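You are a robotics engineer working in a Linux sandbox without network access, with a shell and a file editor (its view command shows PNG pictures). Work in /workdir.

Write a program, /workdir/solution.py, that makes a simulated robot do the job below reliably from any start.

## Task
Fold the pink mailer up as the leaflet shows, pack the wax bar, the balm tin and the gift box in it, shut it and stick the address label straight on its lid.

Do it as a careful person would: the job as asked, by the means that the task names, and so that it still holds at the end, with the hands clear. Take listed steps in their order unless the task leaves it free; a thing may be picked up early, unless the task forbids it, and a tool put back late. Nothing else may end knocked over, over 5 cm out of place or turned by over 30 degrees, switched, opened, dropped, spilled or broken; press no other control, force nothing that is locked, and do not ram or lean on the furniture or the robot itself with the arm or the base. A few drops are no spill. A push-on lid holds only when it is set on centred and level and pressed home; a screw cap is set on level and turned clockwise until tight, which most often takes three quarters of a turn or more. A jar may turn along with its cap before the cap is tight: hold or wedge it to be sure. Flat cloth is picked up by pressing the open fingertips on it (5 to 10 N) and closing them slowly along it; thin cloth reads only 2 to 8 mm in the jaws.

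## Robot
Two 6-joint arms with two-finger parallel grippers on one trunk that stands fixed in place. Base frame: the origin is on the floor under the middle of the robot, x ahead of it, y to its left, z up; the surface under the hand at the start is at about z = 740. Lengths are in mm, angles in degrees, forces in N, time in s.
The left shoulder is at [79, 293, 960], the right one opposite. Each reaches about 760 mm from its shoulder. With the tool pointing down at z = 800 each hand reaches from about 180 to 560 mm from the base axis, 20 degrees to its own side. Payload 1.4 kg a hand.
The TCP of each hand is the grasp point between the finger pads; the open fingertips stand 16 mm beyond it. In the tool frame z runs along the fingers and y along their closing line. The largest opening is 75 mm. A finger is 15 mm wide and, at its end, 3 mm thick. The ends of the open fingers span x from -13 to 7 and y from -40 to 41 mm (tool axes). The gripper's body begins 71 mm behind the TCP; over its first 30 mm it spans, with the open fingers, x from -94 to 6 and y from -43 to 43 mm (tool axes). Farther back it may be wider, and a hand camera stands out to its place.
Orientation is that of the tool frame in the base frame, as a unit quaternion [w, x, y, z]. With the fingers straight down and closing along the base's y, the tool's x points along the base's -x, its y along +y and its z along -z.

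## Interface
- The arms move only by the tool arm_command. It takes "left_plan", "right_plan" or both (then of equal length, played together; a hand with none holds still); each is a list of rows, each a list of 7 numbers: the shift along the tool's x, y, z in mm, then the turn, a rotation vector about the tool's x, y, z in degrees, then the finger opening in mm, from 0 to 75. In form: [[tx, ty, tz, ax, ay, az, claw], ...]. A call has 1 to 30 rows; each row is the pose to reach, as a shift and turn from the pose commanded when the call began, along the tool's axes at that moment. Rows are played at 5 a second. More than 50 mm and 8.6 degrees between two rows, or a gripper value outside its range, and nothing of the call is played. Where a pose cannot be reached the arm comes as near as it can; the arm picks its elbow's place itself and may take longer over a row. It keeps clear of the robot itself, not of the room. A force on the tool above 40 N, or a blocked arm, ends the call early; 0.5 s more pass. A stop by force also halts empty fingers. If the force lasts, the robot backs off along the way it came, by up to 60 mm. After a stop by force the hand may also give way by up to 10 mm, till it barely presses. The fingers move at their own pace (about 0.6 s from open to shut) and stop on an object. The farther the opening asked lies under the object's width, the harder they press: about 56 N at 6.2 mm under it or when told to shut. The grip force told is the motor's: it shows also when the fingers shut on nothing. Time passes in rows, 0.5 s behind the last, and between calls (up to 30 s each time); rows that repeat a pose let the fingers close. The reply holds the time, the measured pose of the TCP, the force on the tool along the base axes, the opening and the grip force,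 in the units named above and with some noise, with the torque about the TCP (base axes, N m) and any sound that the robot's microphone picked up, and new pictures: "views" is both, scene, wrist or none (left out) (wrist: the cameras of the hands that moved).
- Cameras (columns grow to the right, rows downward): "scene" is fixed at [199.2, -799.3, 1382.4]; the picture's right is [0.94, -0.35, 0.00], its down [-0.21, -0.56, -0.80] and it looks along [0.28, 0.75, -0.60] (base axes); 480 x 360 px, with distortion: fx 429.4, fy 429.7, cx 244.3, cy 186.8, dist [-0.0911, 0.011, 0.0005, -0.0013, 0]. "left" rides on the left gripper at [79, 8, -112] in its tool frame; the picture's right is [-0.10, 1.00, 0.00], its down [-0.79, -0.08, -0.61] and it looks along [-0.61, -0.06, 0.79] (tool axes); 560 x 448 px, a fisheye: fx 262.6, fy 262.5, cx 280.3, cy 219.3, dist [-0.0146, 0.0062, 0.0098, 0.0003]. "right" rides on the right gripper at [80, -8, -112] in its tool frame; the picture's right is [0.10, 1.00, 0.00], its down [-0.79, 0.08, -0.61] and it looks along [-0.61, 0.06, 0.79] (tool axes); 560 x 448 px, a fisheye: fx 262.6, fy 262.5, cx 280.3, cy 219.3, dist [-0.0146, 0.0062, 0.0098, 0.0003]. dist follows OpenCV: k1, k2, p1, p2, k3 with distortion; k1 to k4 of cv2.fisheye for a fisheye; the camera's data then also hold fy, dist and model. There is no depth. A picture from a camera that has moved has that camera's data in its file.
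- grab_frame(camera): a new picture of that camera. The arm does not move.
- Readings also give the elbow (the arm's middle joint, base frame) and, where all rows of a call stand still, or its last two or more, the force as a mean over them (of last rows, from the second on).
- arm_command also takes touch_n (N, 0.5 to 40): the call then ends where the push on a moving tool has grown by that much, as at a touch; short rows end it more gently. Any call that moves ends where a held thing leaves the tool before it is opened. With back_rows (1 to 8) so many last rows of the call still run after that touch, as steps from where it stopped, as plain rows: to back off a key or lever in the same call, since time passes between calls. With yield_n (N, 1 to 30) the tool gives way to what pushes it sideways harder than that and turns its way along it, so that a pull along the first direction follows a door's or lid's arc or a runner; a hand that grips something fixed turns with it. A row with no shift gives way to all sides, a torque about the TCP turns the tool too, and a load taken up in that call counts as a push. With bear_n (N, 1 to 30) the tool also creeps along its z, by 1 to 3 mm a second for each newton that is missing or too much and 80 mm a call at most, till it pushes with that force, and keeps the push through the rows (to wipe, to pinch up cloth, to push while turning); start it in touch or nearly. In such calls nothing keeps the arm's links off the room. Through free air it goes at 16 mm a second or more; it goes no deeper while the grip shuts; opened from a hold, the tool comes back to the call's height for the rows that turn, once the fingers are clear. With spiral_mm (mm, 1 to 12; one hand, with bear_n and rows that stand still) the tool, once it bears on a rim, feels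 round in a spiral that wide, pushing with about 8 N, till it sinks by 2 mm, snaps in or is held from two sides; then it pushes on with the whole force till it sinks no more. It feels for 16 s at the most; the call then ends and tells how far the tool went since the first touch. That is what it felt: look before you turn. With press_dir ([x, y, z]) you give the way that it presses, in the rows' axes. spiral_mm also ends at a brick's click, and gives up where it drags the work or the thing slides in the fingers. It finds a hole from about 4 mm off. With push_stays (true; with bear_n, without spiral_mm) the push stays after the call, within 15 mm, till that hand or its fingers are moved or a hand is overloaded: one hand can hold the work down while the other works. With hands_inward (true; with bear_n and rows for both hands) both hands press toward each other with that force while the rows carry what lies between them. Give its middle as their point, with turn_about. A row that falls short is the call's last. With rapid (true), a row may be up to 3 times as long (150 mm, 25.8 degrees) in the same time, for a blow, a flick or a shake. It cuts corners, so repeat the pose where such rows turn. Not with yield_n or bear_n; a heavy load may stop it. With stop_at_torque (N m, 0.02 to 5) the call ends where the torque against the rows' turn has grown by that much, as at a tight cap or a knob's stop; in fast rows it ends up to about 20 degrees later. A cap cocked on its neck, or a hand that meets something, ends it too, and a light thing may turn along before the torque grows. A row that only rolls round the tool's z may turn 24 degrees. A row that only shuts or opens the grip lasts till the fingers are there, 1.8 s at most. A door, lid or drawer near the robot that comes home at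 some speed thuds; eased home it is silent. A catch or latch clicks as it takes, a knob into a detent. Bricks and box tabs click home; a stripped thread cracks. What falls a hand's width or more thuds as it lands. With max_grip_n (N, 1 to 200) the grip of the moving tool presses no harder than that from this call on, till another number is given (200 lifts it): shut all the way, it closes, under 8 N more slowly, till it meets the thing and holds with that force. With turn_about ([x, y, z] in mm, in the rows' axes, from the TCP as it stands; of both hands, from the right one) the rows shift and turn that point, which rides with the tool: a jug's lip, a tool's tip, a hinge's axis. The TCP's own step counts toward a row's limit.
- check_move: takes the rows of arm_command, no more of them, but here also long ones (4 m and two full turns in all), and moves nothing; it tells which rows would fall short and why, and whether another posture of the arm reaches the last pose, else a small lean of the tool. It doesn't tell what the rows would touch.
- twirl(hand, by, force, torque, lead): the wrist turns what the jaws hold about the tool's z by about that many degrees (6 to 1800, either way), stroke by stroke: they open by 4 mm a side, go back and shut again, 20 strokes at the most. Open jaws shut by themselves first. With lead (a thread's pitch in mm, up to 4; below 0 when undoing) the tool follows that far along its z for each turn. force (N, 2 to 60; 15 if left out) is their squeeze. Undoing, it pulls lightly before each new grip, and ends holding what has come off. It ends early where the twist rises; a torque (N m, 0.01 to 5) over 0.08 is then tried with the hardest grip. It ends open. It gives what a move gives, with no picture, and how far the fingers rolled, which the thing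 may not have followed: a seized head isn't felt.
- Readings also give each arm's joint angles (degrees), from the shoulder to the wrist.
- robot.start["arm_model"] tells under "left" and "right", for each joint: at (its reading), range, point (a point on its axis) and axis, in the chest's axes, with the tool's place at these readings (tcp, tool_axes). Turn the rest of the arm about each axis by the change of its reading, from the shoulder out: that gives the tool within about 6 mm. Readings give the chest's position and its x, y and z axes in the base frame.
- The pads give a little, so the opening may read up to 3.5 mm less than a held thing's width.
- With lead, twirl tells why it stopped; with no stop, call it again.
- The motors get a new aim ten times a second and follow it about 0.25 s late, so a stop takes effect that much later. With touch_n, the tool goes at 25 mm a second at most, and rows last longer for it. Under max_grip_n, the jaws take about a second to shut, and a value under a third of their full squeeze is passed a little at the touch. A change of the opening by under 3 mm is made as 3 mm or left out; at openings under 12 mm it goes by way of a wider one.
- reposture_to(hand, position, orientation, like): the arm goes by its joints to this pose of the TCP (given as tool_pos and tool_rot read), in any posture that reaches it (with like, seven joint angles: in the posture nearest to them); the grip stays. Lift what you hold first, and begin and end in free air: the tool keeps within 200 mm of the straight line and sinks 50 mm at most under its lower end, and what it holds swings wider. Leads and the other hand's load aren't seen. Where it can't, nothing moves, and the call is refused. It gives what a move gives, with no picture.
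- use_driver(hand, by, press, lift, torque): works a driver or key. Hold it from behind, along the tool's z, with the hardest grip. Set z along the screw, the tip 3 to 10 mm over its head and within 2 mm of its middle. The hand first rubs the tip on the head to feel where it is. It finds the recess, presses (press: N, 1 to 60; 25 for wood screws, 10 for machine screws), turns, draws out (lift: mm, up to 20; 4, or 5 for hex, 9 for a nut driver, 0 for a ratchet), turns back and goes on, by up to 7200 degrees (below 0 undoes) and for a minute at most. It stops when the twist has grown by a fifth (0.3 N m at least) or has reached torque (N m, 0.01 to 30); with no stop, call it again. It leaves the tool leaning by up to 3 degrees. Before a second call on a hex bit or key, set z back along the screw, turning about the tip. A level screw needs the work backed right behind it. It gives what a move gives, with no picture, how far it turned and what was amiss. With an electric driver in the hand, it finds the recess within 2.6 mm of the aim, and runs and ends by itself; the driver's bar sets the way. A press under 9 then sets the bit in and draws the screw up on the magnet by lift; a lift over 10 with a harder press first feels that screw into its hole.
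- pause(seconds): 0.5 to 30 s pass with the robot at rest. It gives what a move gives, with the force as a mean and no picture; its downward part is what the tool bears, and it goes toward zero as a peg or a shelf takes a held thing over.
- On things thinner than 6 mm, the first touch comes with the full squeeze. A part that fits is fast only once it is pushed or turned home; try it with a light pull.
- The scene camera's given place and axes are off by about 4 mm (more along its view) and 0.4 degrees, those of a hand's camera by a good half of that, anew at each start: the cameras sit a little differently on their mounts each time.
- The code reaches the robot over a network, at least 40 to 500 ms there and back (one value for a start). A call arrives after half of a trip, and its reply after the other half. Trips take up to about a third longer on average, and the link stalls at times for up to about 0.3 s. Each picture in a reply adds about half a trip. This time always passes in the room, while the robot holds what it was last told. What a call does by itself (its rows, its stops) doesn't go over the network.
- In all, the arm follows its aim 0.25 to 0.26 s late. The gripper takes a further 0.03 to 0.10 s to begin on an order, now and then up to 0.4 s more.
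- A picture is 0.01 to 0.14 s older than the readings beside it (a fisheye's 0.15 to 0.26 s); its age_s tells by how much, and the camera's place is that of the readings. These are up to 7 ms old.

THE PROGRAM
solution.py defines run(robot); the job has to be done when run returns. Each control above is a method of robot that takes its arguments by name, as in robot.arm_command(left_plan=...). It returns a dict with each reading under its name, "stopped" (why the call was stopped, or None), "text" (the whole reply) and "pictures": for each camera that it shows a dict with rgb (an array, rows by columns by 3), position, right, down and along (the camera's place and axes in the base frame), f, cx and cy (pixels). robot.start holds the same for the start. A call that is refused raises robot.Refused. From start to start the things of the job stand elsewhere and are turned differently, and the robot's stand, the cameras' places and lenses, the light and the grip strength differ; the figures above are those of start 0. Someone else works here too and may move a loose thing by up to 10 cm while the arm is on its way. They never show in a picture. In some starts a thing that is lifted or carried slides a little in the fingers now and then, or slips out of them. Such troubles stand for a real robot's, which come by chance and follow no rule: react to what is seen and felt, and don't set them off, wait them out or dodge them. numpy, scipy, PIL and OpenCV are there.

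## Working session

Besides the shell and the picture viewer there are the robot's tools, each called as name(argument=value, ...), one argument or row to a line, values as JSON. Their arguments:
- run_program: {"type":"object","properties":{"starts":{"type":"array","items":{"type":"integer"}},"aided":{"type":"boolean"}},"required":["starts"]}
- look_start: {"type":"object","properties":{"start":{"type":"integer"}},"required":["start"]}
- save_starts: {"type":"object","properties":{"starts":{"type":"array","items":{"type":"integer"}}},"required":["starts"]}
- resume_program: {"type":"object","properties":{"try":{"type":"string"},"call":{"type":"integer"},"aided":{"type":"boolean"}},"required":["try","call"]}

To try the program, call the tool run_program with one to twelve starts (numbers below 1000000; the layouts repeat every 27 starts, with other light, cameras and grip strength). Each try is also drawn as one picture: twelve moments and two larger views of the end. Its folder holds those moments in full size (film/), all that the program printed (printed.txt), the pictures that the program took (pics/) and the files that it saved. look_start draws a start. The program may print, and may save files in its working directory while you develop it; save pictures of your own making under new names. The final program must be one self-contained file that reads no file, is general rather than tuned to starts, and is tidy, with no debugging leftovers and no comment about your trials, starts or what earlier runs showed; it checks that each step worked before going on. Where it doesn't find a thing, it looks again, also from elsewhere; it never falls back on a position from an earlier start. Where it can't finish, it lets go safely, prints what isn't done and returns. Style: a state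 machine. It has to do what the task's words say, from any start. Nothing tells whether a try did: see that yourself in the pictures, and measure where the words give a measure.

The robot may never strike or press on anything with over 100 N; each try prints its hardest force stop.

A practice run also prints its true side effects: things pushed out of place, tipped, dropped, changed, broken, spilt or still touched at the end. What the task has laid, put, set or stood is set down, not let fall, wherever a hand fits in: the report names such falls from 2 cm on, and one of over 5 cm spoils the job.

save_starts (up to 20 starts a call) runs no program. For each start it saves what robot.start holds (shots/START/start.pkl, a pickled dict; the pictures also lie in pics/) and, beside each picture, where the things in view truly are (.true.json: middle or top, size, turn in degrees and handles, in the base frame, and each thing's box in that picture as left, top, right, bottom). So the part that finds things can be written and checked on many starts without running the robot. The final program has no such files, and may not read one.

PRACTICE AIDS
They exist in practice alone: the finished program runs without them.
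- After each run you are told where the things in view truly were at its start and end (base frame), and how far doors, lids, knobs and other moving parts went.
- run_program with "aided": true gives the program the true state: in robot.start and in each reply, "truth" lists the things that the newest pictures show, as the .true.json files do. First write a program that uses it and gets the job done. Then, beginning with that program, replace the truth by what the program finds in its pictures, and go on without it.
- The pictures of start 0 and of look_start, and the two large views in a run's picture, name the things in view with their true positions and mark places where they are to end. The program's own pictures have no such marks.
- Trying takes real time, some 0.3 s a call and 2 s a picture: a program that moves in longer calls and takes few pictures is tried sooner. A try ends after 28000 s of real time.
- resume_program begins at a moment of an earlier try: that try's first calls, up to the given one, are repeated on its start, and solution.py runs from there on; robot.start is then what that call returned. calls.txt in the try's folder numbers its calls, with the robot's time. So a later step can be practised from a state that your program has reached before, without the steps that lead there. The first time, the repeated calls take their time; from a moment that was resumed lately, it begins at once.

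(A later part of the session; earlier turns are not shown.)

run_program(
  starts=[5034,5035,5036,5037,5038,5039,5040,5041,5042,5043,5044,5045],
)

```text
start 5034: the program ran to its end; ended at 1295 s after 502 calls; force stops 0; side effects: none; picture: runs/159_start5034/film.png
truly, at the start (base frame, mm): pink mailer middle [387.0, -116.0, 741.0], turned -66.0 degrees; wax bar middle [465.0, 270.0, 753.0], turned -109.0 degrees; pink mailer inside top [390.0, -114.0, 743.0], turned -66.0 degrees; balm tin middle [381.0, 294.0, 753.0], turned -98.0 degrees; gift box middle [550.0, 246.0, 753.0], turned -102.0 degrees; address label middle [467.0, -447.0, 815.0], turned -81.0 degrees; pink mailer front wall middle [306.0, -153.0, 741.0], turned to 0.0 degrees (shut 90.0, open 0.0); pink mailer left front ear middle [260.0, -47.0, 741.0], turned to -0.0 degrees (shut 90.0, open 0.0); pink mailer left outer wall middle [335.0, -1.0, 741.0], turned to -0.0 degrees (shut 90.0, open 0.0); pink mailer left wall top middle [320.0, 31.0, 741.0], turned to 0.0 degrees (shut 90.0, open 0.0); pink mailer right front ear middle [354.0, -257.0, 741.0], turned to -0.0 degrees (shut 90.0, open 0.0); pink mailer back wall middle [468.0, -79.0, 741.0], turned to -0.0 degrees (shut 90.0, open 0.0); pink mailer left back ear middle [419.0, 25.0, 741.0], turned to 0.0 degrees (shut 90.0, open 0.0); pink mailer left inner wall middle [306.0, 64.0, 741.0], turned to 0.0 degrees (shut 90.0, open 0.0); pink mailer right outer wall middle [439.0, -231.0, 741.0], turned to -0.0 degrees (shut 90.0, open 0.0); pink mailer right wall top middle [454.0, -263.0, 741.0], turned to 0.0 degrees (shut 90.0, open 0.0)
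truly, at the end (base frame, mm): address label middle [427.0, -43.0, 806.0], turned -88.0 degrees; pink mailer right wall top middle [427.0, -108.0, 807.0], turned to 89.0 degrees (shut 90.0, open 0.0); pink mailer left wall top middle [420.0, 72.0, 807.0], turned to 90.0 degrees (shut 90.0, open 0.0); pink mailer right outer wall middle [427.0, -112.0, 774.0], turned to 89.6 degrees (shut 90.0, open 0.0); pink mailer right lid wing middle [428.0, -100.0, 780.0], turned to 89.4 degrees (shut 90.0, open 0.0); pink mailer left lid wing middle [421.0, 64.0, 780.0], turned to 89.1 degrees (shut 90.0, open 0.0); pink mailer left outer wall middle [419.0, 75.0, 774.0], turned to 89.6 degrees (shut 90.0, open 0.0); pink mailer right inner wall middle [427.0, -105.0, 775.0], turned to 90.4 degrees (shut 90.0, open 0.0); pink mailer left inner wall middle [420.0, 68.0, 775.0], turned to 89.4 degrees (shut 90.0, open 0.0); pink mailer lid middle [424.0, -18.0, 804.0], turned to 91.3 degrees (shut 90.0, open 0.0); pink mailer front wall middle [366.0, -21.0, 774.0], turned to 89.3 degrees (shut 90.0, open 0.0); order tray middle [465.0, 270.0, 744.0], turned -106.0 degrees; label feeder middle [504.0, -441.0, 777.0], turned -81.0 degrees; mailer leaflet middle [806.0, -115.0, 873.0], turned -86.0 degrees
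truly, parts that move: pink mailer front wall turns from 90 (shut) to 0 (open) degrees: 0 at the start, 0 to 148.6 on the way, 89.3 at the end; pink mailer left front ear turns from 90 (shut) to 0 (open) degrees: -0 at the start, -34.1 to 147.4 on the way, 89.5 at the end; pink mailer left outer wall turns from 90 (shut) to 0 (open) degrees: -0 at the start, -0 to 95.1 on the way, 89.6 at the end; pink mailer left wall top turns from 90 (shut) to 0 (open) degrees: 0 at the start, 0 to 98.4 on the way, 90 at the end; pink mailer right front ear turns from 90 (shut) to 0 (open) degrees: -0 at the start, -34.1 to 145.5 on the way, 89.5 at the end; pink mailer back wall turns from 90 (shut) to 0 (open) degrees: -0 at the start, -0 to 91.2 on the way, 91.1 at the end; pink mailer left back ear turns from 90 (shut) to 0 (open) degrees: 0 at the start, 0 to 142.8 on the way, 89.5 at the end; pink mailer left inner wall turns from 90 (shut) to 0 (open) degrees: 0 at the start, 0 to 105.1 on the way, 89.4 at the end

start 5035: the program ran to its end; ended at 1313 s after 535 calls; force stops 1, the hardest at 42 N; side effects: none; picture: runs/159_start5035/film.png
truly, at the start (base frame, mm): pink mailer middle [380.0, -39.0, 741.0], turned -100.0 degrees; wax bar middle [434.0, 320.0, 753.0], turned -90.0 degrees; pink mailer inside top [384.0, -39.0, 743.0], turned -100.0 degrees; balm tin middle [346.0, 316.0, 753.0], turned -79.0 degrees; gift box middle [522.0, 325.0, 753.0], turned -83.0 degrees; address label middle [439.0, -390.0, 815.0], turned -100.0 degrees; pink mailer right front ear middle [273.0, -136.0, 741.0], turned to -0.0 degrees (shut 90.0, open 0.0); pink mailer right outer wall middle [358.0, -163.0, 741.0], turned to -0.0 degrees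 (shut 90.0, open 0.0); pink mailer front wall middle [293.0, -23.0, 741.0], turned to 0.0 degrees (shut 90.0, open 0.0); pink mailer right wall top middle [351.0, -198.0, 741.0], turned to 0.0 degrees (shut 90.0, open 0.0); pink mailer right inner wall middle [345.0, -233.0, 741.0], turned to 0.0 degrees (shut 90.0, open 0.0); pink mailer right back ear middle [446.0, -168.0, 741.0], turned to 0.0 degrees (shut 90.0, open 0.0); pink mailer back wall middle [468.0, -55.0, 741.0], turned to -0.0 degrees (shut 90.0, open 0.0); pink mailer left front ear middle [315.0, 90.0, 741.0], turned to -0.0 degrees (shut 90.0, open 0.0); pink mailer left outer wall middle [403.0, 85.0, 741.0], turned to -0.0 degrees (shut 90.0, open 0.0); pink mailer right lid wing middle [535.0, -175.0, 741.0], turned to 0.0 degrees (shut 90.0, open 0.0)
truly, at the end (base frame, mm): address label middle [426.0, -28.0, 806.0], turned -92.0 degrees; pink mailer left wall top middle [427.0, 89.0, 806.0], turned to 91.0 degrees (shut 90.0, open 0.0); pink mailer right wall top middle [422.0, -91.0, 807.0], turned to 89.5 degrees (shut 90.0, open 0.0); pink mailer left lid wing middle [428.0, 81.0, 780.0], turned to 89.1 degrees (shut 90.0, open 0.0); pink mailer left outer wall middle [427.0, 92.0, 774.0], turned to 89.6 degrees (shut 90.0, open 0.0); pink mailer right outer wall middle [422.0, -95.0, 774.0], turned to 89.6 degrees (shut 90.0, open 0.0); pink mailer right lid wing middle [424.0, -84.0, 780.0], turned to 89.1 degrees (shut 90.0, open 0.0); pink mailer left inner wall middle [427.0, 85.0, 774.0], turned to 88.3 degrees (shut 90.0, open 0.0); pink mailer right inner wall middle [422.0, -88.0, 775.0], turned to 89.9 degrees (shut 90.0, open 0.0); pink mailer lid middle [425.0, -1.0,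 804.0], turned to 91.3 degrees (shut 90.0, open 0.0); pink mailer front wall middle [368.0, 0.0, 774.0], turned to 89.3 degrees (shut 90.0, open 0.0); order tray middle [434.0, 320.0, 744.0], turned -87.0 degrees; label feeder middle [476.0, -396.0, 777.0], turned -100.0 degrees
truly, parts that move: pink mailer right front ear turns from 90 (shut) to 0 (open) degrees: -0 at the start, -27.4 to 144.6 on the way, 89.5 at the end; pink mailer right outer wall turns from 90 (shut) to 0 (open) degrees: -0 at the start, -0 to 95.6 on the way, 89.6 at the end; pink mailer front wall turns from 90 (shut) to 0 (open) degrees: 0 at the start, 0 to 146.4 on the way, 89.3 at the end; pink mailer right wall top turns from 90 (shut) to 0 (open) degrees: 0 at the start, 0 to 98.6 on the way, 89.5 at the end; pink mailer right inner wall turns from 90 (shut) to 0 (open) degrees: 0 at the start, 0 to 108.9 on the way, 89.9 at the end; pink mailer right back ear turns from 90 (shut) to 0 (open) degrees: 0 at the start, 0 to 145 on the way, 89.5 at the end; pink mailer back wall turns from 90 (shut) to 0 (open) degrees: -0 at the start, -0.1 to 91.2 on the way, 91.1 at the end; pink mailer left front ear turns from 90 (shut) to 0 (open) degrees: -0 at the start, -27.4 to 148.7 on the way, 89.5 at the end
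Trouble while packing: the balm tin has been moved.

start 5036: the program ran to its end; ended at 1397 s after 591 calls; force stops 0; side effects: none; picture: runs/159_start5036/film.png
truly, at the start (base frame, mm): pink mailer middle [312.0, -18.0, 741.0], turned -74.0 degrees; wax bar middle [434.0, 287.0, 753.0], turned -92.0 degrees; pink mailer inside top [316.0, -17.0, 743.0], turned -74.0 degrees; balm tin middle [346.0, 286.0, 753.0], turned -81.0 degrees; gift box middle [522.0, 289.0, 753.0], turned -85.0 degrees; address label middle [431.0, -332.0, 815.0], turned -113.0 degrees; pink mailer right outer wall middle [348.0, -139.0, 741.0], turned to -0.0 degrees (shut 90.0, open 0.0); pink mailer right front ear middle [261.0, -154.0, 741.0], turned to -0.0 degrees (shut 90.0, open 0.0); pink mailer right wall top middle [358.0, -174.0, 741.0], turned to 0.0 degrees (shut 90.0, open 0.0); pink mailer front wall middle [227.0, -44.0, 741.0], turned to 0.0 degrees (shut 90.0, open 0.0); pink mailer right back ear middle [429.0, -104.0, 741.0], turned to 0.0 degrees (shut 90.0, open 0.0); pink mailer right inner wall middle [368.0, -207.0, 741.0], turned to 0.0 degrees (shut 90.0, open 0.0); pink mailer back wall middle [398.0, 7.0, 741.0], turned to -0.0 degrees (shut 90.0, open 0.0); pink mailer left inner wall middle [256.0, 171.0, 741.0], turned to 0.0 degrees (shut 90.0, open 0.0); pink mailer left wall top middle [266.0, 137.0, 741.0], turned to 0.0 degrees (shut 90.0, open 0.0); pink mailer right lid wing middle [512.0, -70.0, 741.0], turned to 0.0 degrees (shut 90.0, open 0.0)
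truly, at the end (base frame, mm): address label middle [428.0, -36.0, 806.0], turned -93.0 degrees; pink mailer right wall top middle [423.0, -104.0, 806.0], turned to 92.3 degrees (shut 90.0, open 0.0); pink mailer left wall top middle [432.0, 76.0, 807.0], turned to 89.8 degrees (shut 90.0, open 0.0); pink mailer right outer wall middle [423.0, -108.0, 774.0], turned to 89.6 degrees (shut 90.0, open 0.0); pink mailer right lid wing middle [425.0, -97.0, 780.0], turned to 89.1 degrees (shut 90.0, open 0.0); pink mailer left lid wing middle [433.0, 68.0, 780.0], turned to 89.1 degrees (shut 90.0, open 0.0); pink mailer left outer wall middle [433.0, 79.0, 774.0], turned to 89.6 degrees (shut 90.0, open 0.0); pink mailer right inner wall middle [423.0, -101.0, 774.0], turned to 87.1 degrees (shut 90.0, open 0.0); pink mailer left inner wall middle [432.0, 72.0, 775.0], turned to 89.5 degrees (shut 90.0, open 0.0); pink mailer lid middle [428.0, -14.0, 804.0], turned to 91.3 degrees (shut 90.0, open 0.0); pink mailer front wall middle [371.0, -11.0, 774.0], turned to 89.3 degrees (shut 90.0, open 0.0); order tray middle [434.0, 289.0, 744.0], turned -90.0 degrees; label feeder middle [465.0, -347.0, 777.0], turned -113.0 degrees; mailer leaflet middle [760.0, -69.0, 873.0], turned -87.0 degrees
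truly, parts that move: pink mailer right outer wall turns from 90 (shut) to 0 (open) degrees: -0 at the start, -0 to 94.9 on the way, 89.6 at the end; pink mailer right front ear turns from 90 (shut) to 0 (open) degrees: -0 at the start, -27.9 to 140.6 on the way, 89.5 at the end; pink mailer right wall top turns from 90 (shut) to 0 (open) degrees: 0 at the start, 0 to 98.4 on the way, 92.3 at the end; pink mailer front wall turns from 90 (shut) to 0 (open) degrees: 0 at the start, 0 to 147 on the way, 89.3 at the end; pink mailer right back ear turns from 90 (shut) to 0 (open) degrees: 0 at the start, 0 to 144.8 on the way, 89.5 at the end; pink mailer right inner wall turns from 90 (shut) to 0 (open) degrees: 0 at the start, 0 to 110 on the way, 87.1 at the end; pink mailer back wall turns from 90 (shut) to 0 (open) degrees: -0 at the start, -0 to 91.2 on the way, 91.1 at the end; pink mailer left inner wall turns from 90 (shut) to 0 (open) degrees: 0 at the start, 0 to 107.9 on the way, 89.5 at the end
Trouble while placing the blank: the blank does not come along.
Trouble while packing: the gift box has been moved.

start 5037: the program ran to its end; ended at 1239 s after 549 calls; force stops 0; side effects: none; picture: runs/159_start5037/film.png
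truly, at the start (base frame, mm): pink mailer middle [399.0, -10.0, 741.0], turned -103.0 degrees; wax bar middle [441.0, 357.0, 753.0], turned -76.0 degrees; pink mailer inside top [403.0, -10.0, 743.0], turned -103.0 degrees; balm tin middle [357.0, 331.0, 753.0], turned -65.0 degrees; gift box middle [525.0, 384.0, 753.0], turned -69.0 degrees; address label middle [439.0, -307.0, 815.0], turned -110.0 degrees; label feeder middle [475.0, -320.0, 777.0], turned -110.0 degrees; pink mailer right inner wall middle [356.0, -202.0, 741.0], turned to 0.0 degrees (shut 90.0, open 0.0); pink mailer left front ear middle [339.0, 122.0, 741.0], turned to -0.0 degrees (shut 90.0, open 0.0); pink mailer left inner wall middle [443.0, 183.0, 741.0], turned to 0.0 degrees (shut 90.0, open 0.0); pink mailer left wall top middle [435.0, 148.0, 741.0], turned to 0.0 degrees (shut 90.0, open 0.0); pink mailer right wall top middle [363.0, -167.0, 741.0], turned to 0.0 degrees (shut 90.0, open 0.0); pink mailer left outer wall middle [427.0, 113.0, 741.0], turned to -0.0 degrees (shut 90.0, open 0.0); order tray middle [441.0, 357.0, 744.0], turned -73.0 degrees; pink mailer right outer wall middle [371.0, -132.0, 741.0], turned to -0.0 degrees (shut 90.0, open 0.0); pink mailer front wall middle [313.0, 10.0, 741.0], turned to 0.0 degrees (shut 90.0, open 0.0)
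truly, at the end (base frame, mm): address label middle [425.0, -36.0, 806.0], turned -93.0 degrees; pink mailer left wall top middle [424.0, 80.0, 807.0], turned to 88.3 degrees (shut 90.0, open 0.0); pink mailer right wall top middle [419.0, -100.0, 807.0], turned to 90.3 degrees (shut 90.0, open 0.0); pink mailer left lid wing middle [425.0, 73.0, 780.0], turned to 89.1 degrees (shut 90.0, open 0.0); pink mailer left outer wall middle [424.0, 84.0, 774.0], turned to 89.6 degrees (shut 90.0, open 0.0); pink mailer right outer wall middle [418.0, -103.0, 774.0], turned to 89.6 degrees (shut 90.0, open 0.0); pink mailer right lid wing middle [420.0, -92.0, 780.0], turned to 89.1 degrees (shut 90.0, open 0.0); pink mailer left inner wall middle [424.0, 77.0, 775.0], turned to 91.1 degrees (shut 90.0, open 0.0); pink mailer right inner wall middle [419.0, -96.0, 774.0], turned to 89.0 degrees (shut 90.0, open 0.0); pink mailer lid middle [422.0, -10.0, 804.0], turned to 91.3 degrees (shut 90.0, open 0.0); pink mailer front wall middle [365.0, -8.0, 774.0], turned to 89.3 degrees (shut 90.0, open 0.0); label feeder middle [475.0, -320.0, 777.0], turned -110.0 degrees; order tray middle [441.0, 357.0, 744.0], turned -73.0 degrees; orange t-shirt middle [611.0, -519.0, 770.0], its own corners (two of the hem, then the upper outer ends) [[623.0, -551.0, 749.0], [629.0, -525.0, 741.0], [698.0, -461.0, 741.0], [512.0, -546.0, 742.0]], the middle of its top edge [595.0, -476.0, 742.0], 22% lying open
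truly, parts that move: pink mailer right inner wall turns from 90 (shut) to 0 (open) degrees: 0 at the start, 0 to 108.7 on the way, 89 at the end; pink mailer left front ear turns from 90 (shut) to 0 (open) degrees: -0 at the start, -27.9 to 149.1 on the way, 89.5 at the end; pink mailer left inner wall turns from 90 (shut) to 0 (open) degrees: 0 at the start, 0 to 109.3 on the way, 91.1 at the end; pink mailer left wall top turns from 90 (shut) to 0 (open) degrees: 0 at the start, 0 to 98.5 on the way, 88.3 at the end; pink mailer right wall top turns from 90 (shut) to 0 (open) degrees: 0 at the start, 0 to 98.6 on the way, 90.3 at the end; pink mailer left outer wall turns from 90 (shut) to 0 (open) degrees: -0 at the start, -0 to 96 on the way, 89.6 at the end; pink mailer right outer wall turns from 90 (shut) to 0 (open) degrees: -0 at the start, -0 to 95.3 on the way, 89.6 at the end; pink mailer front wall turns from 90 (shut) to 0 (open) degrees: 0 at the start, 0 to 147 on the way, 89.3 at the end

start 5038: the program ran to its end; ended at 1576 s after 644 calls; force stops 1, the hardest at 40 N; side effects: none; picture: runs/159_start5038/film.png
truly, at the start (base frame, mm): pink mailer middle [462.0, -56.0, 741.0], turned -70.0 degrees; wax bar middle [532.0, 314.0, 753.0], turned -95.0 degrees; pink mailer inside top [466.0, -55.0, 743.0], turned -70.0 degrees; balm tin middle [444.0, 316.0, 753.0], turned -84.0 degrees; gift box middle [620.0, 311.0, 753.0], turned -88.0 degrees; address label middle [535.0, -400.0, 815.0], turned -69.0 degrees; pink mailer left inner wall middle [394.0, 128.0, 741.0], turned to 0.0 degrees (shut 90.0, open 0.0); pink mailer left wall top middle [406.0, 95.0, 741.0], turned to 0.0 degrees (shut 90.0,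 open 0.0); pink mailer left front ear middle [340.0, 21.0, 741.0], turned to -0.0 degrees (shut 90.0, open 0.0); pink mailer left outer wall middle [418.0, 62.0, 741.0], turned to -0.0 degrees (shut 90.0, open 0.0); pink mailer front wall middle [379.0, -87.0, 741.0], turned to 0.0 degrees (shut 90.0, open 0.0); pink mailer left back ear middle [504.0, 82.0, 741.0], turned to 0.0 degrees (shut 90.0, open 0.0); pink mailer right front ear middle [421.0, -195.0, 741.0], turned to -0.0 degrees (shut 90.0, open 0.0); order tray middle [532.0, 314.0, 744.0], turned -92.0 degrees; pink mailer left lid wing middle [591.0, 105.0, 741.0], turned to 0.0 degrees (shut 90.0, open 0.0); pink mailer back wall middle [546.0, -25.0, 741.0], turned to -0.0 degrees (shut 90.0, open 0.0)
truly, at the end (base frame, mm): address label middle [432.0, -76.0, 806.0], turned -87.0 degrees; pink mailer left wall top middle [424.0, 38.0, 807.0], turned to 88.6 degrees (shut 90.0, open 0.0); pink mailer right wall top middle [432.0, -142.0, 807.0], turned to 84.8 degrees (shut 90.0, open 0.0); pink mailer left outer wall middle [424.0, 41.0, 774.0], turned to 89.6 degrees (shut 90.0, open 0.0); pink mailer left lid wing middle [425.0, 29.0, 780.0], turned to 91.7 degrees (shut 90.0, open 0.0); pink mailer right outer wall middle [432.0, -146.0, 774.0], turned to 89.6 degrees (shut 90.0, open 0.0); pink mailer left inner wall middle [424.0, 34.0, 775.0], turned to 90.8 degrees (shut 90.0, open 0.0); pink mailer right inner wall middle [431.0, -139.0, 775.0], turned to 94.5 degrees (shut 90.0, open 0.0); pink mailer lid middle [428.0, -52.0, 804.0], turned to 91.4 degrees (shut 90.0, open 0.0); pink mailer front wall middle [371.0, -55.0, 774.0], turned to 89.4 degrees (shut 90.0, open 0.0); label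 feeder middle [570.0, -387.0, 777.0], turned -69.0 degrees; order tray middle [532.0, 314.0, 744.0], turned -92.0 degrees
truly, parts that move: pink mailer left inner wall turns from 90 (shut) to 0 (open) degrees: 0 at the start, 0 to 106 on the way, 90.8 at the end; pink mailer left wall top turns from 90 (shut) to 0 (open) degrees: 0 at the start, 0 to 92.7 on the way, 88.6 at the end; pink mailer left front ear turns from 90 (shut) to 0 (open) degrees: -0 at the start, -22.3 to 139.9 on the way, 89.5 at the end; pink mailer left outer wall turns from 90 (shut) to 0 (open) degrees: -0 at the start, -0 to 93.9 on the way, 89.6 at the end; pink mailer front wall turns from 90 (shut) to 0 (open) degrees: 0 at the start, 0 to 144.6 on the way, 89.4 at the end; pink mailer left back ear turns from 90 (shut) to 0 (open) degrees: 0 at the start, 0 to 143 on the way, 89.5 at the end; pink mailer right front ear turns from 90 (shut) to 0 (open) degrees: -0 at the start, -22.3 to 143.1 on the way, 89.5 at the end; pink mailer left lid wing turns from 90 (shut) to 0 (open) degrees: 0 at the start, -1.6 to 156.1 on the way, 91.7 at the end
Trouble while pressing the lid shut: the lid stands at 80 degrees.
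Trouble while pressing the lid shut: the lid stands at 80 degrees.

start 5039: the program ran to its end; ended at 1264 s after 553 calls; force stops 0; side effects: none; picture: runs/159_start5039/film.png
truly, at the start (base frame, mm): pink mailer middle [418.0, 46.0, 741.0], turned -76.0 degrees; wax bar middle [534.0, 371.0, 753.0], turned -95.0 degrees; pink mailer inside top [421.0, 47.0, 743.0], turned -76.0 degrees; balm tin middle [446.0, 373.0, 753.0], turned -84.0 degrees; gift box middle [622.0, 368.0, 753.0], turned -88.0 degrees; address label middle [515.0, -244.0, 815.0], turned -120.0 degrees; pink mailer front wall middle [331.0, 25.0, 741.0], turned to 0.0 degrees (shut 90.0, open 0.0); pink mailer right front ear middle [359.0, -87.0, 741.0], turned to -0.0 degrees (shut 90.0, open 0.0); pink mailer left front ear middle [305.0, 137.0, 741.0], turned to -0.0 degrees (shut 90.0, open 0.0); pink mailer right outer wall middle [447.0, -77.0, 741.0], turned to -0.0 degrees (shut 90.0, open 0.0); pink mailer right wall top middle [456.0, -112.0, 741.0], turned to 0.0 degrees (shut 90.0, open 0.0); pink mailer right inner wall middle [464.0, -146.0, 741.0], turned to 0.0 degrees (shut 90.0, open 0.0); pink mailer left outer wall middle [388.0, 168.0, 741.0], turned to -0.0 degrees (shut 90.0, open 0.0); pink mailer back wall middle [504.0, 67.0, 741.0], turned to -0.0 degrees (shut 90.0, open 0.0); pink mailer left wall top middle [380.0, 203.0, 741.0], turned to 0.0 degrees (shut 90.0, open 0.0); pink mailer right back ear middle [530.0, -46.0, 741.0], turned to 0.0 degrees (shut 90.0, open 0.0)
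truly, at the end (base frame, mm): address label middle [414.0, -7.0, 806.0], turned -91.0 degrees; pink mailer right wall top middle [414.0, -74.0, 807.0], turned to 89.9 degrees (shut 90.0, open 0.0); pink mailer left wall top middle [414.0, 106.0, 807.0], turned to 89.8 degrees (shut 90.0, open 0.0); pink mailer right lid wing middle [415.0, -66.0, 780.0], turned to 89.1 degrees (shut 90.0, open 0.0); pink mailer right outer wall middle [414.0, -77.0, 774.0], turned to 89.6 degrees (shut 90.0, open 0.0); pink mailer left lid wing middle [416.0, 99.0, 780.0], turned to 89.1 degrees (shut 90.0, open 0.0); pink mailer left outer wall middle [414.0, 110.0, 774.0], turned to 89.6 degrees (shut 90.0, open 0.0); pink mailer right inner wall middle [414.0, -70.0, 775.0], turned to 89.5 degrees (shut 90.0, open 0.0); pink mailer left inner wall middle [414.0, 103.0, 775.0], turned to 89.6 degrees (shut 90.0, open 0.0); pink mailer lid middle [414.0, 16.0, 804.0], turned to 91.3 degrees (shut 90.0, open 0.0); pink mailer front wall middle [357.0, 16.0, 774.0], turned to 89.3 degrees (shut 90.0, open 0.0); label feeder middle [548.0, -263.0, 777.0], turned -120.0 degrees; order tray middle [534.0, 371.0, 744.0], turned -92.0 degrees
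truly, parts that move: pink mailer front wall turns from 90 (shut) to 0 (open) degrees: 0 at the start, 0 to 147.5 on the way, 89.3 at the end; pink mailer right front ear turns from 90 (shut) to 0 (open) degrees: -0 at the start, -29.2 to 141.6 on the way, 89.5 at the end; pink mailer left front ear turns from 90 (shut) to 0 (open) degrees: -0 at the start, -29.2 to 145.7 on the way, 89.5 at the end; pink mailer right outer wall turns from 90 (shut) to 0 (open) degrees: -0 at the start, -0 to 95.8 on the way, 89.6 at the end; pink mailer right wall top turns from 90 (shut) to 0 (open) degrees: 0 at the start, 0 to 99.1 on the way, 89.9 at the end; pink mailer right inner wall turns from 90 (shut) to 0 (open) degrees: 0 at the start, 0 to 109 on the way, 89.5 at the end; pink mailer left outer wall turns from 90 (shut) to 0 (open) degrees: -0 at the start, -0 to 95.3 on the way, 89.6 at the end; pink mailer back wall turns from 90 (shut) to 0 (open) degrees: -0 at the start, -0 to 91.2 on the way, 91.1 at the end

start 5040: the program ran to its end; ended at 1578 s after 572 calls; force stops 1, the hardest at 40 N; side effects: none; picture: runs/159_start5040/film.png
truly, at the start (base frame, mm): pink mailer middle [429.0, -98.0, 741.0], turned -78.0 degrees; wax bar middle [509.0, 248.0, 753.0], turned -83.0 degrees; pink mailer inside top [433.0, -97.0, 743.0], turned -78.0 degrees; balm tin middle [422.0, 233.0, 753.0], turned -72.0 degrees; gift box middle [596.0, 262.0, 753.0], turned -76.0 degrees; address label middle [503.0, -424.0, 815.0], turned -117.0 degrees; pink mailer front wall middle [342.0, -117.0, 741.0], turned to 0.0 degrees (shut 90.0, open 0.0); pink mailer right front ear middle [367.0, -229.0, 741.0], turned to -0.0 degrees (shut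 90.0, open 0.0); pink mailer right outer wall middle [455.0, -221.0, 741.0], turned to -0.0 degrees (shut 90.0, open 0.0); pink mailer right wall top middle [463.0, -256.0, 741.0], turned to 0.0 degrees (shut 90.0, open 0.0); pink mailer right inner wall middle [470.0, -291.0, 741.0], turned to 0.0 degrees (shut 90.0, open 0.0); pink mailer left front ear middle [319.0, -4.0, 741.0], turned to -0.0 degrees (shut 90.0, open 0.0); pink mailer back wall middle [516.0, -79.0, 741.0], turned to -0.0 degrees (shut 90.0, open 0.0); pink mailer right back ear middle [539.0, -192.0, 741.0], turned to 0.0 degrees (shut 90.0, open 0.0); pink mailer left outer wall middle [402.0, 25.0, 741.0], turned to -0.0 degrees (shut 90.0, open 0.0); pink mailer left wall top middle [395.0, 60.0, 741.0], turned to 0.0 degrees (shut 90.0, open 0.0)
truly, at the end (base frame, mm): address label middle [420.0, -33.0, 806.0], turned -91.0 degrees; pink mailer left wall top middle [420.0, 82.0, 807.0], turned to 87.6 degrees (shut 90.0, open 0.0); pink mailer right wall top middle [415.0, -99.0, 807.0], turned to 87.9 degrees (shut 90.0, open 0.0); pink mailer left lid wing middle [421.0, 74.0, 780.0], turned to 89.2 degrees (shut 90.0, open 0.0); pink mailer left outer wall middle [420.0, 85.0, 774.0], turned to 89.6 degrees (shut 90.0, open 0.0); pink mailer left inner wall middle [420.0, 78.0, 775.0], turned to 91.8 degrees (shut 90.0, open 0.0); pink mailer right outer wall middle [414.0, -102.0, 774.0], turned to 89.6 degrees (shut 90.0, open 0.0); pink mailer right lid wing middle [416.0, -90.0, 780.0], turned to 90.2 degrees (shut 90.0, open 0.0); pink mailer right inner wall middle [415.0, -95.0, 775.0], turned to 91.5 degrees (shut 90.0, open 0.0); pink mailer lid middle [418.0, -8.0,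 804.0], turned to 91.5 degrees (shut 90.0, open 0.0); pink mailer front wall middle [360.0, -7.0, 774.0], turned to 89.4 degrees (shut 90.0, open 0.0); pink mailer back wall middle [473.0, -10.0, 774.0], turned to 90.9 degrees (shut 90.0, open 0.0); order tray middle [509.0, 248.0, 744.0], turned -80.0 degrees; label feeder middle [536.0, -442.0, 777.0], turned -117.0 degrees
truly, parts that move: pink mailer front wall turns from 90 (shut) to 0 (open) degrees: 0 at the start, 0 to 147.1 on the way, 89.4 at the end; pink mailer right front ear turns from 90 (shut) to 0 (open) degrees: -0 at the start, -27.9 to 141.5 on the way, 89.5 at the end; pink mailer right outer wall turns from 90 (shut) to 0 (open) degrees: -0 at the start, -0 to 96.1 on the way, 89.6 at the end; pink mailer right wall top turns from 90 (shut) to 0 (open) degrees: 0 at the start, 0 to 98.1 on the way, 87.9 at the end; pink mailer right inner wall turns from 90 (shut) to 0 (open) degrees: 0 at the start, 0 to 109.6 on the way, 91.5 at the end; pink mailer left front ear turns from 90 (shut) to 0 (open) degrees: -0 at the start, -27.9 to 150.1 on the way, 89.5 at the end; pink mailer back wall turns from 90 (shut) to 0 (open) degrees: -0 at the start, -0.2 to 91.2 on the way, 90.9 at the end; pink mailer right back ear turns from 90 (shut) to 0 (open) degrees: 0 at the start, 0 to 144.9 on the way, 89.5 at the end
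Trouble while packing: the balm tin has been moved.

start 5041: the program ran to its end; ended at 1241 s after 553 calls; force stops 0; side effects: none; picture: runs/159_start5041/film.png
truly, at the start (base frame, mm): pink mailer middle [387.0, 24.0, 741.0], turned -104.0 degrees; wax bar middle [463.0, 353.0, 753.0], turned -96.0 degrees; pink mailer inside top [391.0, 23.0, 743.0], turned -104.0 degrees; balm tin middle [376.0, 357.0, 753.0], turned -85.0 degrees; gift box middle [551.0, 349.0, 753.0], turned -89.0 degrees; address label middle [465.0, -332.0, 815.0], turned -106.0 degrees; label feeder middle [502.0, -343.0, 777.0], turned -106.0 degrees; pink mailer right inner wall middle [340.0, -168.0, 741.0], turned to 0.0 degrees (shut 90.0, open 0.0); pink mailer right wall top middle [348.0, -133.0, 741.0], turned to 0.0 degrees (shut 90.0, open 0.0); pink mailer right outer wall middle [357.0, -98.0, 741.0], turned to -0.0 degrees (shut 90.0, open 0.0); orange t-shirt middle [611.0, -519.0, 770.0], its own corners (two of the hem, then the upper outer ends) [[623.0, -551.0, 749.0], [629.0, -525.0, 741.0], [698.0, -461.0, 741.0], [512.0, -546.0, 742.0]], the middle of its top edge [595.0, -476.0, 742.0], 22% lying open; order tray middle [463.0, 353.0, 744.0], turned -93.0 degrees; pink mailer right back ear middle [445.0, -108.0, 741.0], turned to 0.0 degrees (shut 90.0, open 0.0); pink mailer right front ear middle [274.0, -67.0, 741.0], turned to -0.0 degrees (shut 90.0, open 0.0); pink mailer right lid wing middle [533.0, -121.0, 741.0], turned to 0.0 degrees (shut 90.0, open 0.0); pink mailer left inner wall middle [433.0, 216.0, 741.0], turned to 0.0 degrees (shut 90.0, open 0.0)
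truly, at the end (base frame, mm): address label middle [416.0, -36.0, 806.0], turned -92.0 degrees; pink mailer left wall top middle [417.0, 78.0, 807.0], turned to 89.1 degrees (shut 90.0, open 0.0); pink mailer right wall top middle [410.0, -102.0, 807.0], turned to 89.2 degrees (shut 90.0, open 0.0); pink mailer left lid wing middle [418.0, 70.0, 780.0], turned to 89.1 degrees (shut 90.0, open 0.0); pink mailer left outer wall middle [417.0, 81.0, 774.0], turned to 89.6 degrees (shut 90.0, open 0.0); pink mailer right lid wing middle [412.0, -94.0, 780.0], turned to 89.1 degrees (shut 90.0, open 0.0); pink mailer right outer wall middle [410.0, -106.0, 774.0], turned to 89.6 degrees (shut 90.0, open 0.0); pink mailer left inner wall middle [416.0, 74.0, 775.0], turned to 90.2 degrees (shut 90.0, open 0.0); pink mailer right inner wall middle [410.0, -98.0, 775.0], turned to 90.2 degrees (shut 90.0, open 0.0); pink mailer lid middle [414.0, -12.0, 804.0], turned to 91.4 degrees (shut 90.0, open 0.0); pink mailer front wall middle [357.0, -10.0, 774.0], turned to 89.4 degrees (shut 90.0, open 0.0); label feeder middle [502.0, -343.0, 777.0], turned -106.0 degrees; order tray middle [463.0, 353.0, 744.0], turned -93.0 degrees; orange t-shirt middle [611.0, -519.0, 770.0], its own corners (two of the hem, then the upper outer ends) [[623.0, -551.0, 749.0], [629.0, -525.0, 741.0], [698.0, -461.0, 741.0], [512.0, -546.0, 742.0]], the middle of its top edge [595.0, -476.0, 742.0], 22% lying open
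truly, parts that move: pink mailer right inner wall turns from 90 (shut) to 0 (open) degrees: 0 at the start, -0.1 to 110.3 on the way, 90.2 at the end; pink mailer right wall top turns from 90 (shut) to 0 (open) degrees: 0 at the start, 0 to 98.3 on the way, 89.2 at the end; pink mailer right outer wall turns from 90 (shut) to 0 (open) degrees: -0 at the start, -0 to 96 on the way, 89.6 at the end; pink mailer right back ear turns from 90 (shut) to 0 (open) degrees: 0 at the start, 0 to 143.3 on the way, 89.5 at the end; pink mailer right front ear turns from 90 (shut) to 0 (open) degrees: -0 at the start, -24.8 to 142.9 on the way, 89.5 at the end; pink mailer right lid wing turns from 90 (shut) to 0 (open) degrees: 0 at the start, -1.5 to 150.1 on the way, 89.1 at the end; pink mailer left inner wall turns from 90 (shut) to 0 (open) degrees: 0 at the start, 0 to 109.9 on the way, 90.2 at the end; pink mailer front wall turns from 90 (shut) to 0 (open) degrees: 0 at the start, 0 to 145.5 on the way, 89.4 at the end

start 5042: the program ran to its end; ended at 1821 s after 650 calls; force stops 0; side effects: none; picture: runs/159_start5042/film.png
truly, at the start (base frame, mm): pink mailer middle [387.0, 71.0, 741.0], turned -92.0 degrees; wax bar middle [432.0, 408.0, 753.0], turned -81.0 degrees; pink mailer inside top [391.0, 71.0, 743.0], turned -92.0 degrees; balm tin middle [346.0, 390.0, 753.0], turned -70.0 degrees; gift box middle [518.0, 426.0, 753.0], turned -74.0 degrees; address label middle [430.0, -255.0, 815.0], turned -113.0 degrees; order tray middle [432.0, 408.0, 744.0], turned -78.0 degrees; pink mailer left inner wall middle [393.0, 268.0, 741.0], turned to 0.0 degrees (shut 90.0, open 0.0); label feeder middle [466.0, -270.0, 777.0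], turned -113.0 degrees; pink mailer left wall top middle [392.0, 233.0, 741.0], turned to 0.0 degrees (shut 90.0, open 0.0); pink mailer left front ear middle [303.0, 189.0, 741.0], turned to -0.0 degrees (shut 90.0, open 0.0); pink mailer left outer wall middle [391.0, 197.0, 741.0], turned to -0.0 degrees (shut 90.0, open 0.0); pink mailer left back ear middle [478.0, 183.0, 741.0], turned to 0.0 degrees (shut 90.0, open 0.0); pink mailer right inner wall middle [380.0, -126.0, 741.0], turned to 0.0 degrees (shut 90.0, open 0.0); pink mailer right wall top middle [381.0, -91.0, 741.0], turned to 0.0 degrees (shut 90.0, open 0.0); orange t-shirt middle [611.0, -469.0, 770.0], its own corners (two of the hem, then the upper outer ends) [[623.0, -501.0, 749.0], [629.0, -475.0, 741.0], [698.0, -411.0, 741.0], [512.0, -496.0, 742.0]], the middle of its top edge [595.0, -426.0, 742.0], 22% lying open
truly, at the end (base frame, mm): address label middle [426.0, 8.0, 806.0], turned -90.0 degrees; pink mailer left wall top middle [422.0, 124.0, 807.0], turned to 87.1 degrees (shut 90.0, open 0.0); pink mailer right wall top middle [423.0, -57.0, 807.0], turned to 89.0 degrees (shut 90.0, open 0.0); pink mailer left outer wall middle [422.0, 127.0, 774.0], turned to 89.6 degrees (shut 90.0, open 0.0); pink mailer left lid wing middle [424.0, 115.0, 780.0], turned to 91.1 degrees (shut 90.0, open 0.0); pink mailer right outer wall middle [423.0, -60.0, 774.0], turned to 89.6 degrees (shut 90.0, open 0.0); pink mailer right lid wing middle [424.0, -48.0, 780.0], turned to 91.3 degrees (shut 90.0, open 0.0); pink mailer left inner wall middle [422.0, 120.0, 775.0], turned to 92.3 degrees (shut 90.0, open 0.0); pink mailer right inner wall middle [423.0, -53.0, 775.0], turned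 to 90.4 degrees (shut 90.0, open 0.0); pink mailer lid middle [423.0, 33.0, 804.0], turned to 91.3 degrees (shut 90.0, open 0.0); label feeder middle [466.0, -270.0, 777.0], turned -113.0 degrees; pink mailer front wall middle [366.0, 33.0, 774.0], turned to 89.3 degrees (shut 90.0, open 0.0); order tray middle [432.0, 408.0, 744.0], turned -78.0 degrees; orange t-shirt middle [611.0, -469.0, 770.0], its own corners (two of the hem, then the upper outer ends) [[623.0, -501.0, 749.0], [629.0, -475.0, 741.0], [698.0, -411.0, 741.0], [512.0, -496.0, 742.0]], the middle of its top edge [595.0, -426.0, 742.0], 22% lying open
truly, parts that move: pink mailer left inner wall turns from 90 (shut) to 0 (open) degrees: 0 at the start, 0 to 109.6 on the way, 92.3 at the end; pink mailer left wall top turns from 90 (shut) to 0 (open) degrees: 0 at the start, 0 to 98.3 on the way, 87.1 at the end; pink mailer left front ear turns from 90 (shut) to 0 (open) degrees: -0 at the start, -22.4 to 149.5 on the way, 89.5 at the end; pink mailer left outer wall turns from 90 (shut) to 0 (open) degrees: -0 at the start, -0 to 95.1 on the way, 89.6 at the end; pink mailer left back ear turns from 90 (shut) to 0 (open) degrees: 0 at the start, 0 to 142.2 on the way, 89.5 at the end; pink mailer right inner wall turns from 90 (shut) to 0 (open) degrees: 0 at the start, 0 to 109.8 on the way, 90.4 at the end; pink mailer right wall top turns from 90 (shut) to 0 (open) degrees: 0 at the start, 0 to 99.2 on the way, 89 at the end; pink mailer right front ear turns from 90 (shut) to 0 (open) degrees: -0 at the start, -22.4 to 141.4 on the way, 89.5 at the end
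Trouble while packing: the balm tin has been moved.
Trouble while squaring the wings: there is no room for the left hand.
Trouble while pressing the lid shut: the lid stands at 81 degrees.
Trouble while pressing the lid shut: the lid stands at 81 degrees.
Trouble while pressing the lid shut: the lid stands at 81 degrees.
Trouble while pressing the lid shut: the lid stands at 81 degrees.

start 5043: the program ran to its end; ended at 1229 s after 522 calls; force stops 0; side effects: none; picture: runs/159_start5043/film.png
truly, at the start (base frame, mm): pink mailer middle [406.0, -129.0, 741.0], turned -68.0 degrees; wax bar middle [484.0, 183.0, 753.0], turned -118.0 degrees; pink mailer inside top [410.0, -127.0, 743.0], turned -68.0 degrees; balm tin middle [405.0, 221.0, 753.0], turned -107.0 degrees; gift box middle [563.0, 145.0, 753.0], turned -111.0 degrees; address label middle [448.0, -442.0, 815.0], turned -113.0 degrees; pink mailer front wall middle [324.0, -162.0, 741.0], turned to 0.0 degrees (shut 90.0, open 0.0); pink mailer left inner wall middle [331.0, 54.0, 741.0], turned to 0.0 degrees (shut 90.0, open 0.0); pink mailer right front ear middle [369.0, -268.0, 741.0], turned to -0.0 degrees (shut 90.0, open 0.0); pink mailer left wall top middle [344.0, 21.0, 741.0], turned to 0.0 degrees (shut 90.0, open 0.0); pink mailer left outer wall middle [358.0, -12.0, 741.0], turned to -0.0 degrees (shut 90.0, open 0.0); pink mailer left front ear middle [281.0, -56.0, 741.0], turned to -0.0 degrees (shut 90.0, open 0.0); pink mailer right outer wall middle [454.0, -245.0, 741.0], turned to -0.0 degrees (shut 90.0, open 0.0); pink mailer right wall top middle [468.0, -278.0, 741.0], turned to 0.0 degrees (shut 90.0, open 0.0); pink mailer back wall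 middle [488.0, -95.0, 741.0], turned to -0.0 degrees (shut 90.0, open 0.0); pink mailer left back ear middle [443.0, 11.0, 741.0], turned to 0.0 degrees (shut 90.0, open 0.0)
truly, at the end (base frame, mm): address label middle [420.0, -45.0, 806.0], turned -91.0 degrees; pink mailer left wall top middle [419.0, 70.0, 806.0], turned to 90.7 degrees (shut 90.0, open 0.0); pink mailer right wall top middle [418.0, -110.0, 807.0], turned to 88.2 degrees (shut 90.0, open 0.0); pink mailer left lid wing middle [420.0, 62.0, 780.0], turned to 89.1 degrees (shut 90.0, open 0.0); pink mailer left outer wall middle [419.0, 73.0, 774.0], turned to 89.6 degrees (shut 90.0, open 0.0); pink mailer right lid wing middle [419.0, -102.0, 780.0], turned to 89.1 degrees (shut 90.0, open 0.0); pink mailer right outer wall middle [418.0, -114.0, 774.0], turned to 89.6 degrees (shut 90.0, open 0.0); pink mailer left inner wall middle [419.0, 66.0, 774.0], turned to 88.6 degrees (shut 90.0, open 0.0); pink mailer right inner wall middle [418.0, -106.0, 775.0], turned to 91.2 degrees (shut 90.0, open 0.0); pink mailer lid middle [419.0, -20.0, 804.0], turned to 91.3 degrees (shut 90.0, open 0.0); order tray middle [484.0, 183.0, 744.0], turned -115.0 degrees; pink mailer front wall middle [361.0, -20.0, 774.0], turned to 89.3 degrees (shut 90.0, open 0.0); pink mailer back wall middle [474.0, -20.0, 774.0], turned to 91.1 degrees (shut 90.0, open 0.0); label feeder middle [483.0, -457.0, 777.0], turned -113.0 degrees; mailer leaflet middle [820.0, -158.0, 873.0], turned -78.0 degrees
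truly, parts that move: pink mailer front wall turns from 90 (shut) to 0 (open) degrees: 0 at the start, 0 to 147 on the way, 89.3 at the end; pink mailer left inner wall turns from 90 (shut) to 0 (open) degrees: 0 at the start, 0 to 108.3 on the way, 88.6 at the end; pink mailer right front ear turns from 90 (shut) to 0 (open) degrees: -0 at the start, -27.9 to 142.7 on the way, 89.5 at the end; pink mailer left wall top turns from 90 (shut) to 0 (open) degrees: 0 at the start, 0 to 98.7 on the way, 90.7 at the end; pink mailer left outer wall turns from 90 (shut) to 0 (open) degrees: -0 at the start, -0 to 95.6 on the way, 89.6 at the end; pink mailer left front ear turns from 90 (shut) to 0 (open) degrees: -0 at the start, -27.9 to 150.9 on the way, 89.5 at the end; pink mailer right outer wall turns from 90 (shut) to 0 (open) degrees: -0 at the start, -0 to 95.3 on the way, 89.6 at the end; pink mailer right wall top turns from 90 (shut) to 0 (open) degrees: 0 at the start, 0 to 99.1 on the way, 88.2 at the end

start 5044: the program ran to its end; ended at 1442 s after 547 calls; force stops 0; side effects: none; picture: runs/159_start5044/film.png
truly, at the start (base frame, mm): pink mailer middle [362.0, -144.0, 741.0], turned -53.0 degrees; wax bar middle [478.0, 206.0, 753.0], turned -105.0 degrees; pink mailer inside top [365.0, -142.0, 743.0], turned -53.0 degrees; balm tin middle [392.0, 224.0, 753.0], turned -94.0 degrees; gift box middle [564.0, 188.0, 753.0], turned -98.0 degrees; address label middle [474.0, -445.0, 815.0], turned -118.0 degrees; pink mailer front wall middle [291.0, -198.0, 741.0], turned to 0.0 degrees (shut 90.0, open 0.0); pink mailer right front ear middle [362.0, -289.0, 741.0], turned to -0.0 degrees (shut 90.0, open 0.0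); pink mailer right outer wall middle [438.0, -244.0, 741.0], turned to -0.0 degrees (shut 90.0, open 0.0); pink mailer right wall top middle [460.0, -273.0, 741.0], turned to 0.0 degrees (shut 90.0, open 0.0); pink mailer left front ear middle [222.0, -106.0, 741.0], turned to -0.0 degrees (shut 90.0, open 0.0); pink mailer back wall middle [433.0, -90.0, 741.0], turned to -0.0 degrees (shut 90.0, open 0.0); pink mailer right back ear middle [501.0, -182.0, 741.0], turned to 0.0 degrees (shut 90.0, open 0.0); pink mailer right inner wall middle [481.0, -301.0, 741.0], turned to 0.0 degrees (shut 90.0, open 0.0); pink mailer left outer wall middle [285.0, -44.0, 741.0], turned to -0.0 degrees (shut 90.0, open 0.0); pink mailer left wall top middle [264.0, -15.0, 741.0], turned to -0.0 degrees (shut 90.0, open 0.0)
truly, at the end (base frame, mm): address label middle [432.0, -33.0, 806.0], turned -90.0 degrees; pink mailer left wall top middle [427.0, 81.0, 807.0], turned to 89.5 degrees (shut 90.0, open 0.0); pink mailer right wall top middle [431.0, -99.0, 807.0], turned to 88.7 degrees (shut 90.0, open 0.0); pink mailer left lid wing middle [429.0, 73.0, 780.0], turned to 89.1 degrees (shut 90.0, open 0.0); pink mailer left outer wall middle [427.0, 84.0, 774.0], turned to 89.6 degrees (shut 90.0, open 0.0); pink mailer right lid wing middle [432.0, -91.0, 780.0], turned to 89.1 degrees (shut 90.0, open 0.0); pink mailer right outer wall middle [431.0, -103.0, 774.0], turned to 89.6 degrees (shut 90.0, open 0.0); pink mailer left inner wall middle [427.0, 77.0, 775.0], turned to 89.9 degrees (shut 90.0, open 0.0); pink mailer right inner wall middle [430.0, -96.0, 775.0], turned to 90.7 degrees (shut 90.0, open 0.0); pink mailer lid middle [429.0, -9.0, 804.0], turned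 to 91.3 degrees (shut 90.0, open 0.0); order tray middle [478.0, 206.0, 744.0], turned -102.0 degrees; pink mailer front wall middle [372.0, -10.0, 774.0], turned to 89.3 degrees (shut 90.0, open 0.0); label feeder middle [508.0, -462.0, 777.0], turned -118.0 degrees; mailer leaflet middle [821.0, -151.0, 873.0], turned -97.0 degrees
truly, parts that move: pink mailer front wall turns from 90 (shut) to 0 (open) degrees: 0 at the start, 0 to 147.1 on the way, 89.3 at the end; pink mailer right front ear turns from 90 (shut) to 0 (open) degrees: -0 at the start, -27.9 to 141.7 on the way, 89.5 at the end; pink mailer right outer wall turns from 90 (shut) to 0 (open) degrees: -0 at the start, -0 to 95 on the way, 89.6 at the end; pink mailer right wall top turns from 90 (shut) to 0 (open) degrees: 0 at the start, 0 to 99.2 on the way, 88.7 at the end; pink mailer left front ear turns from 90 (shut) to 0 (open) degrees: -0 at the start, -27.9 to 150.1 on the way, 89.5 at the end; pink mailer back wall turns from 90 (shut) to 0 (open) degrees: -0 at the start, -0 to 91.2 on the way, 91.1 at the end; pink mailer right back ear turns from 90 (shut) to 0 (open) degrees: 0 at the start, 0 to 144.9 on the way, 89.5 at the end; pink mailer right inner wall turns from 90 (shut) to 0 (open) degrees: 0 at the start, 0 to 109.7 on the way, 90.7 at the end

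start 5045: the program ran to its end; ended at 1361 s after 569 calls; force stops 1, the hardest at 42 N; side effects: none; picture: runs/159_start5045/film.png
truly, at the start (base frame, mm): pink mailer middle [310.0, -15.0, 741.0], turned -98.0 degrees; wax bar middle [410.0, 358.0, 753.0], turned -95.0 degrees; pink mailer inside top [314.0, -16.0, 743.0], turned -98.0 degrees; balm tin middle [322.0, 361.0, 753.0], turned -84.0 degrees; gift box middle [498.0, 356.0, 753.0], turned -88.0 degrees; address label middle [398.0, -315.0, 815.0], turned -100.0 degrees; pink mailer front wall middle [222.0, -2.0, 741.0], turned to 0.0 degrees (shut 90.0, open 0.0); pink mailer right front ear middle [206.0, -116.0, 741.0], turned to -0.0 degrees (shut 90.0, open 0.0); pink mailer right outer wall middle [291.0, -140.0, 741.0], turned to -0.0 degrees (shut 90.0, open 0.0); pink mailer back wall middle [398.0, -29.0, 741.0], turned to -0.0 degrees (shut 90.0, open 0.0); pink mailer left front ear middle [240.0, 111.0, 741.0], turned to -0.0 degrees (shut 90.0, open 0.0); pink mailer left outer wall middle [328.0, 109.0, 741.0], turned to -0.0 degrees (shut 90.0, open 0.0); pink mailer right wall top middle [286.0, -176.0, 741.0], turned to 0.0 degrees (shut 90.0, open 0.0); pink mailer right back ear middle [380.0, -142.0, 741.0], turned to 0.0 degrees (shut 90.0, open 0.0); pink mailer left inner wall middle [339.0, 179.0, 741.0], turned to 0.0 degrees (shut 90.0, open 0.0); pink mailer left back ear middle [413.0, 85.0, 741.0], turned to 0.0 degrees (shut 90.0, open 0.0)
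truly, at the end (base frame, mm): address label middle [432.0, -32.0, 806.0], turned -90.0 degrees; pink mailer right wall top middle [430.0, -102.0, 807.0], turned to 89.2 degrees (shut 90.0, open 0.0); pink mailer left wall top middle [427.0, 78.0, 807.0], turned to 87.0 degrees (shut 90.0, open 0.0); pink mailer right outer wall middle [430.0, -105.0, 774.0], turned to 89.6 degrees (shut 90.0, open 0.0); pink mailer right lid wing middle [431.0, -94.0, 780.0], turned to 89.1 degrees (shut 90.0, open 0.0); pink mailer left lid wing middle [429.0, 70.0, 780.0], turned to 89.1 degrees (shut 90.0, open 0.0); pink mailer left outer wall middle [427.0, 82.0, 774.0], turned to 89.6 degrees (shut 90.0, open 0.0); pink mailer right inner wall middle [430.0, -98.0, 775.0], turned to 90.2 degrees (shut 90.0, open 0.0); pink mailer left inner wall middle [427.0, 74.0, 775.0], turned to 92.3 degrees (shut 90.0, open 0.0); pink mailer lid middle [429.0, -12.0, 804.0], turned to 91.4 degrees (shut 90.0, open 0.0); label feeder middle [436.0, -321.0, 777.0], turned -100.0 degrees; pink mailer front wall middle [372.0, -13.0, 774.0], turned to 89.3 degrees (shut 90.0, open 0.0); order tray middle [410.0, 358.0, 744.0], turned -92.0 degrees; orange t-shirt middle [561.0, -519.0, 770.0], its own corners (two of the hem, then the upper outer ends) [[573.0, -551.0, 749.0], [579.0, -525.0, 741.0], [648.0, -461.0, 741.0], [462.0, -546.0, 742.0]], the middle of its top edge [545.0, -476.0, 742.0], 22% lying open; mailer leaflet middle [798.0, 21.0, 873.0], turned -94.0 degrees
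truly, parts that move: pink mailer front wall turns from 90 (shut) to 0 (open) degrees: 0 at the start, 0 to 137.8 on the way, 89.3 at the end; pink mailer right front ear turns from 90 (shut) to 0 (open) degrees: -0 at the start, -6 to 143.7 on the way, 89.5 at the end; pink mailer right outer wall turns from 90 (shut) to 0 (open) degrees: -0 at the start, -0 to 95.2 on the way, 89.6 at the end; pink mailer back wall turns from 90 (shut) to 0 (open) degrees: -0 at the start, -0.1 to 91.2 on the way, 91 at the end; pink mailer left front ear turns from 90 (shut) to 0 (open) degrees: -0 at the start, -6 to 168.7 on the way, 89.5 at the end; pink mailer left outer wall turns from 90 (shut) to 0 (open) degrees: -0 at the start, -0 to 96.2 on the way, 89.6 at the end; pink mailer right wall top turns from 90 (shut) to 0 (open) degrees: 0 at the start, 0 to 97.9 on the way, 89.2 at the end; pink mailer right back ear turns from 90 (shut) to 0 (open) degrees: 0 at the start, 0 to 143.5 on the way, 89.5 at the end
```

```bash
cd /workdir && ls runs/159_start5042/film | tr '\n' ' '; ls runs/159_start5042/pics | grep png | tail -4 | tr '\n' ' '; cat > dev/ends.py <<'E'
import glob,sys,cv2,numpy as np
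ims=[]
for r in sorted(glob.glob(f'/workdir/runs/{sys.argv[1]}_*')):
    f=sorted(glob.glob(r+'/pics/*right*.png'))[-1]; im=cv2.imread(f)[40:330,110:450]
    im=(255*(im/255)**.7).astype(np.uint8); im=cv2.resize(im[::-1,::-1],(272,232),interpolation=cv2.INTER_AREA); cv2.putText(im,r[-4:],(3,16),0,.55,(0,255,255),2); ims.append(im)
cv2.imwrite('/workdir/v/a.png',np.vstack([np.hstack(ims[i:i+4]) for i in range(0,12,4)]))
E
python3 dev/ends.py 159
```

```text
00_0s.png 01_51s.png 02_109s.png 03_152s.png 04_251s.png 05_410s.png 06_643s.png 07_842s.png 08_1046s.png 09_1223s.png 10_1517s.png 11_1821s.png 709_right.png 711_left.png 713_left.png 714_right.png 
```

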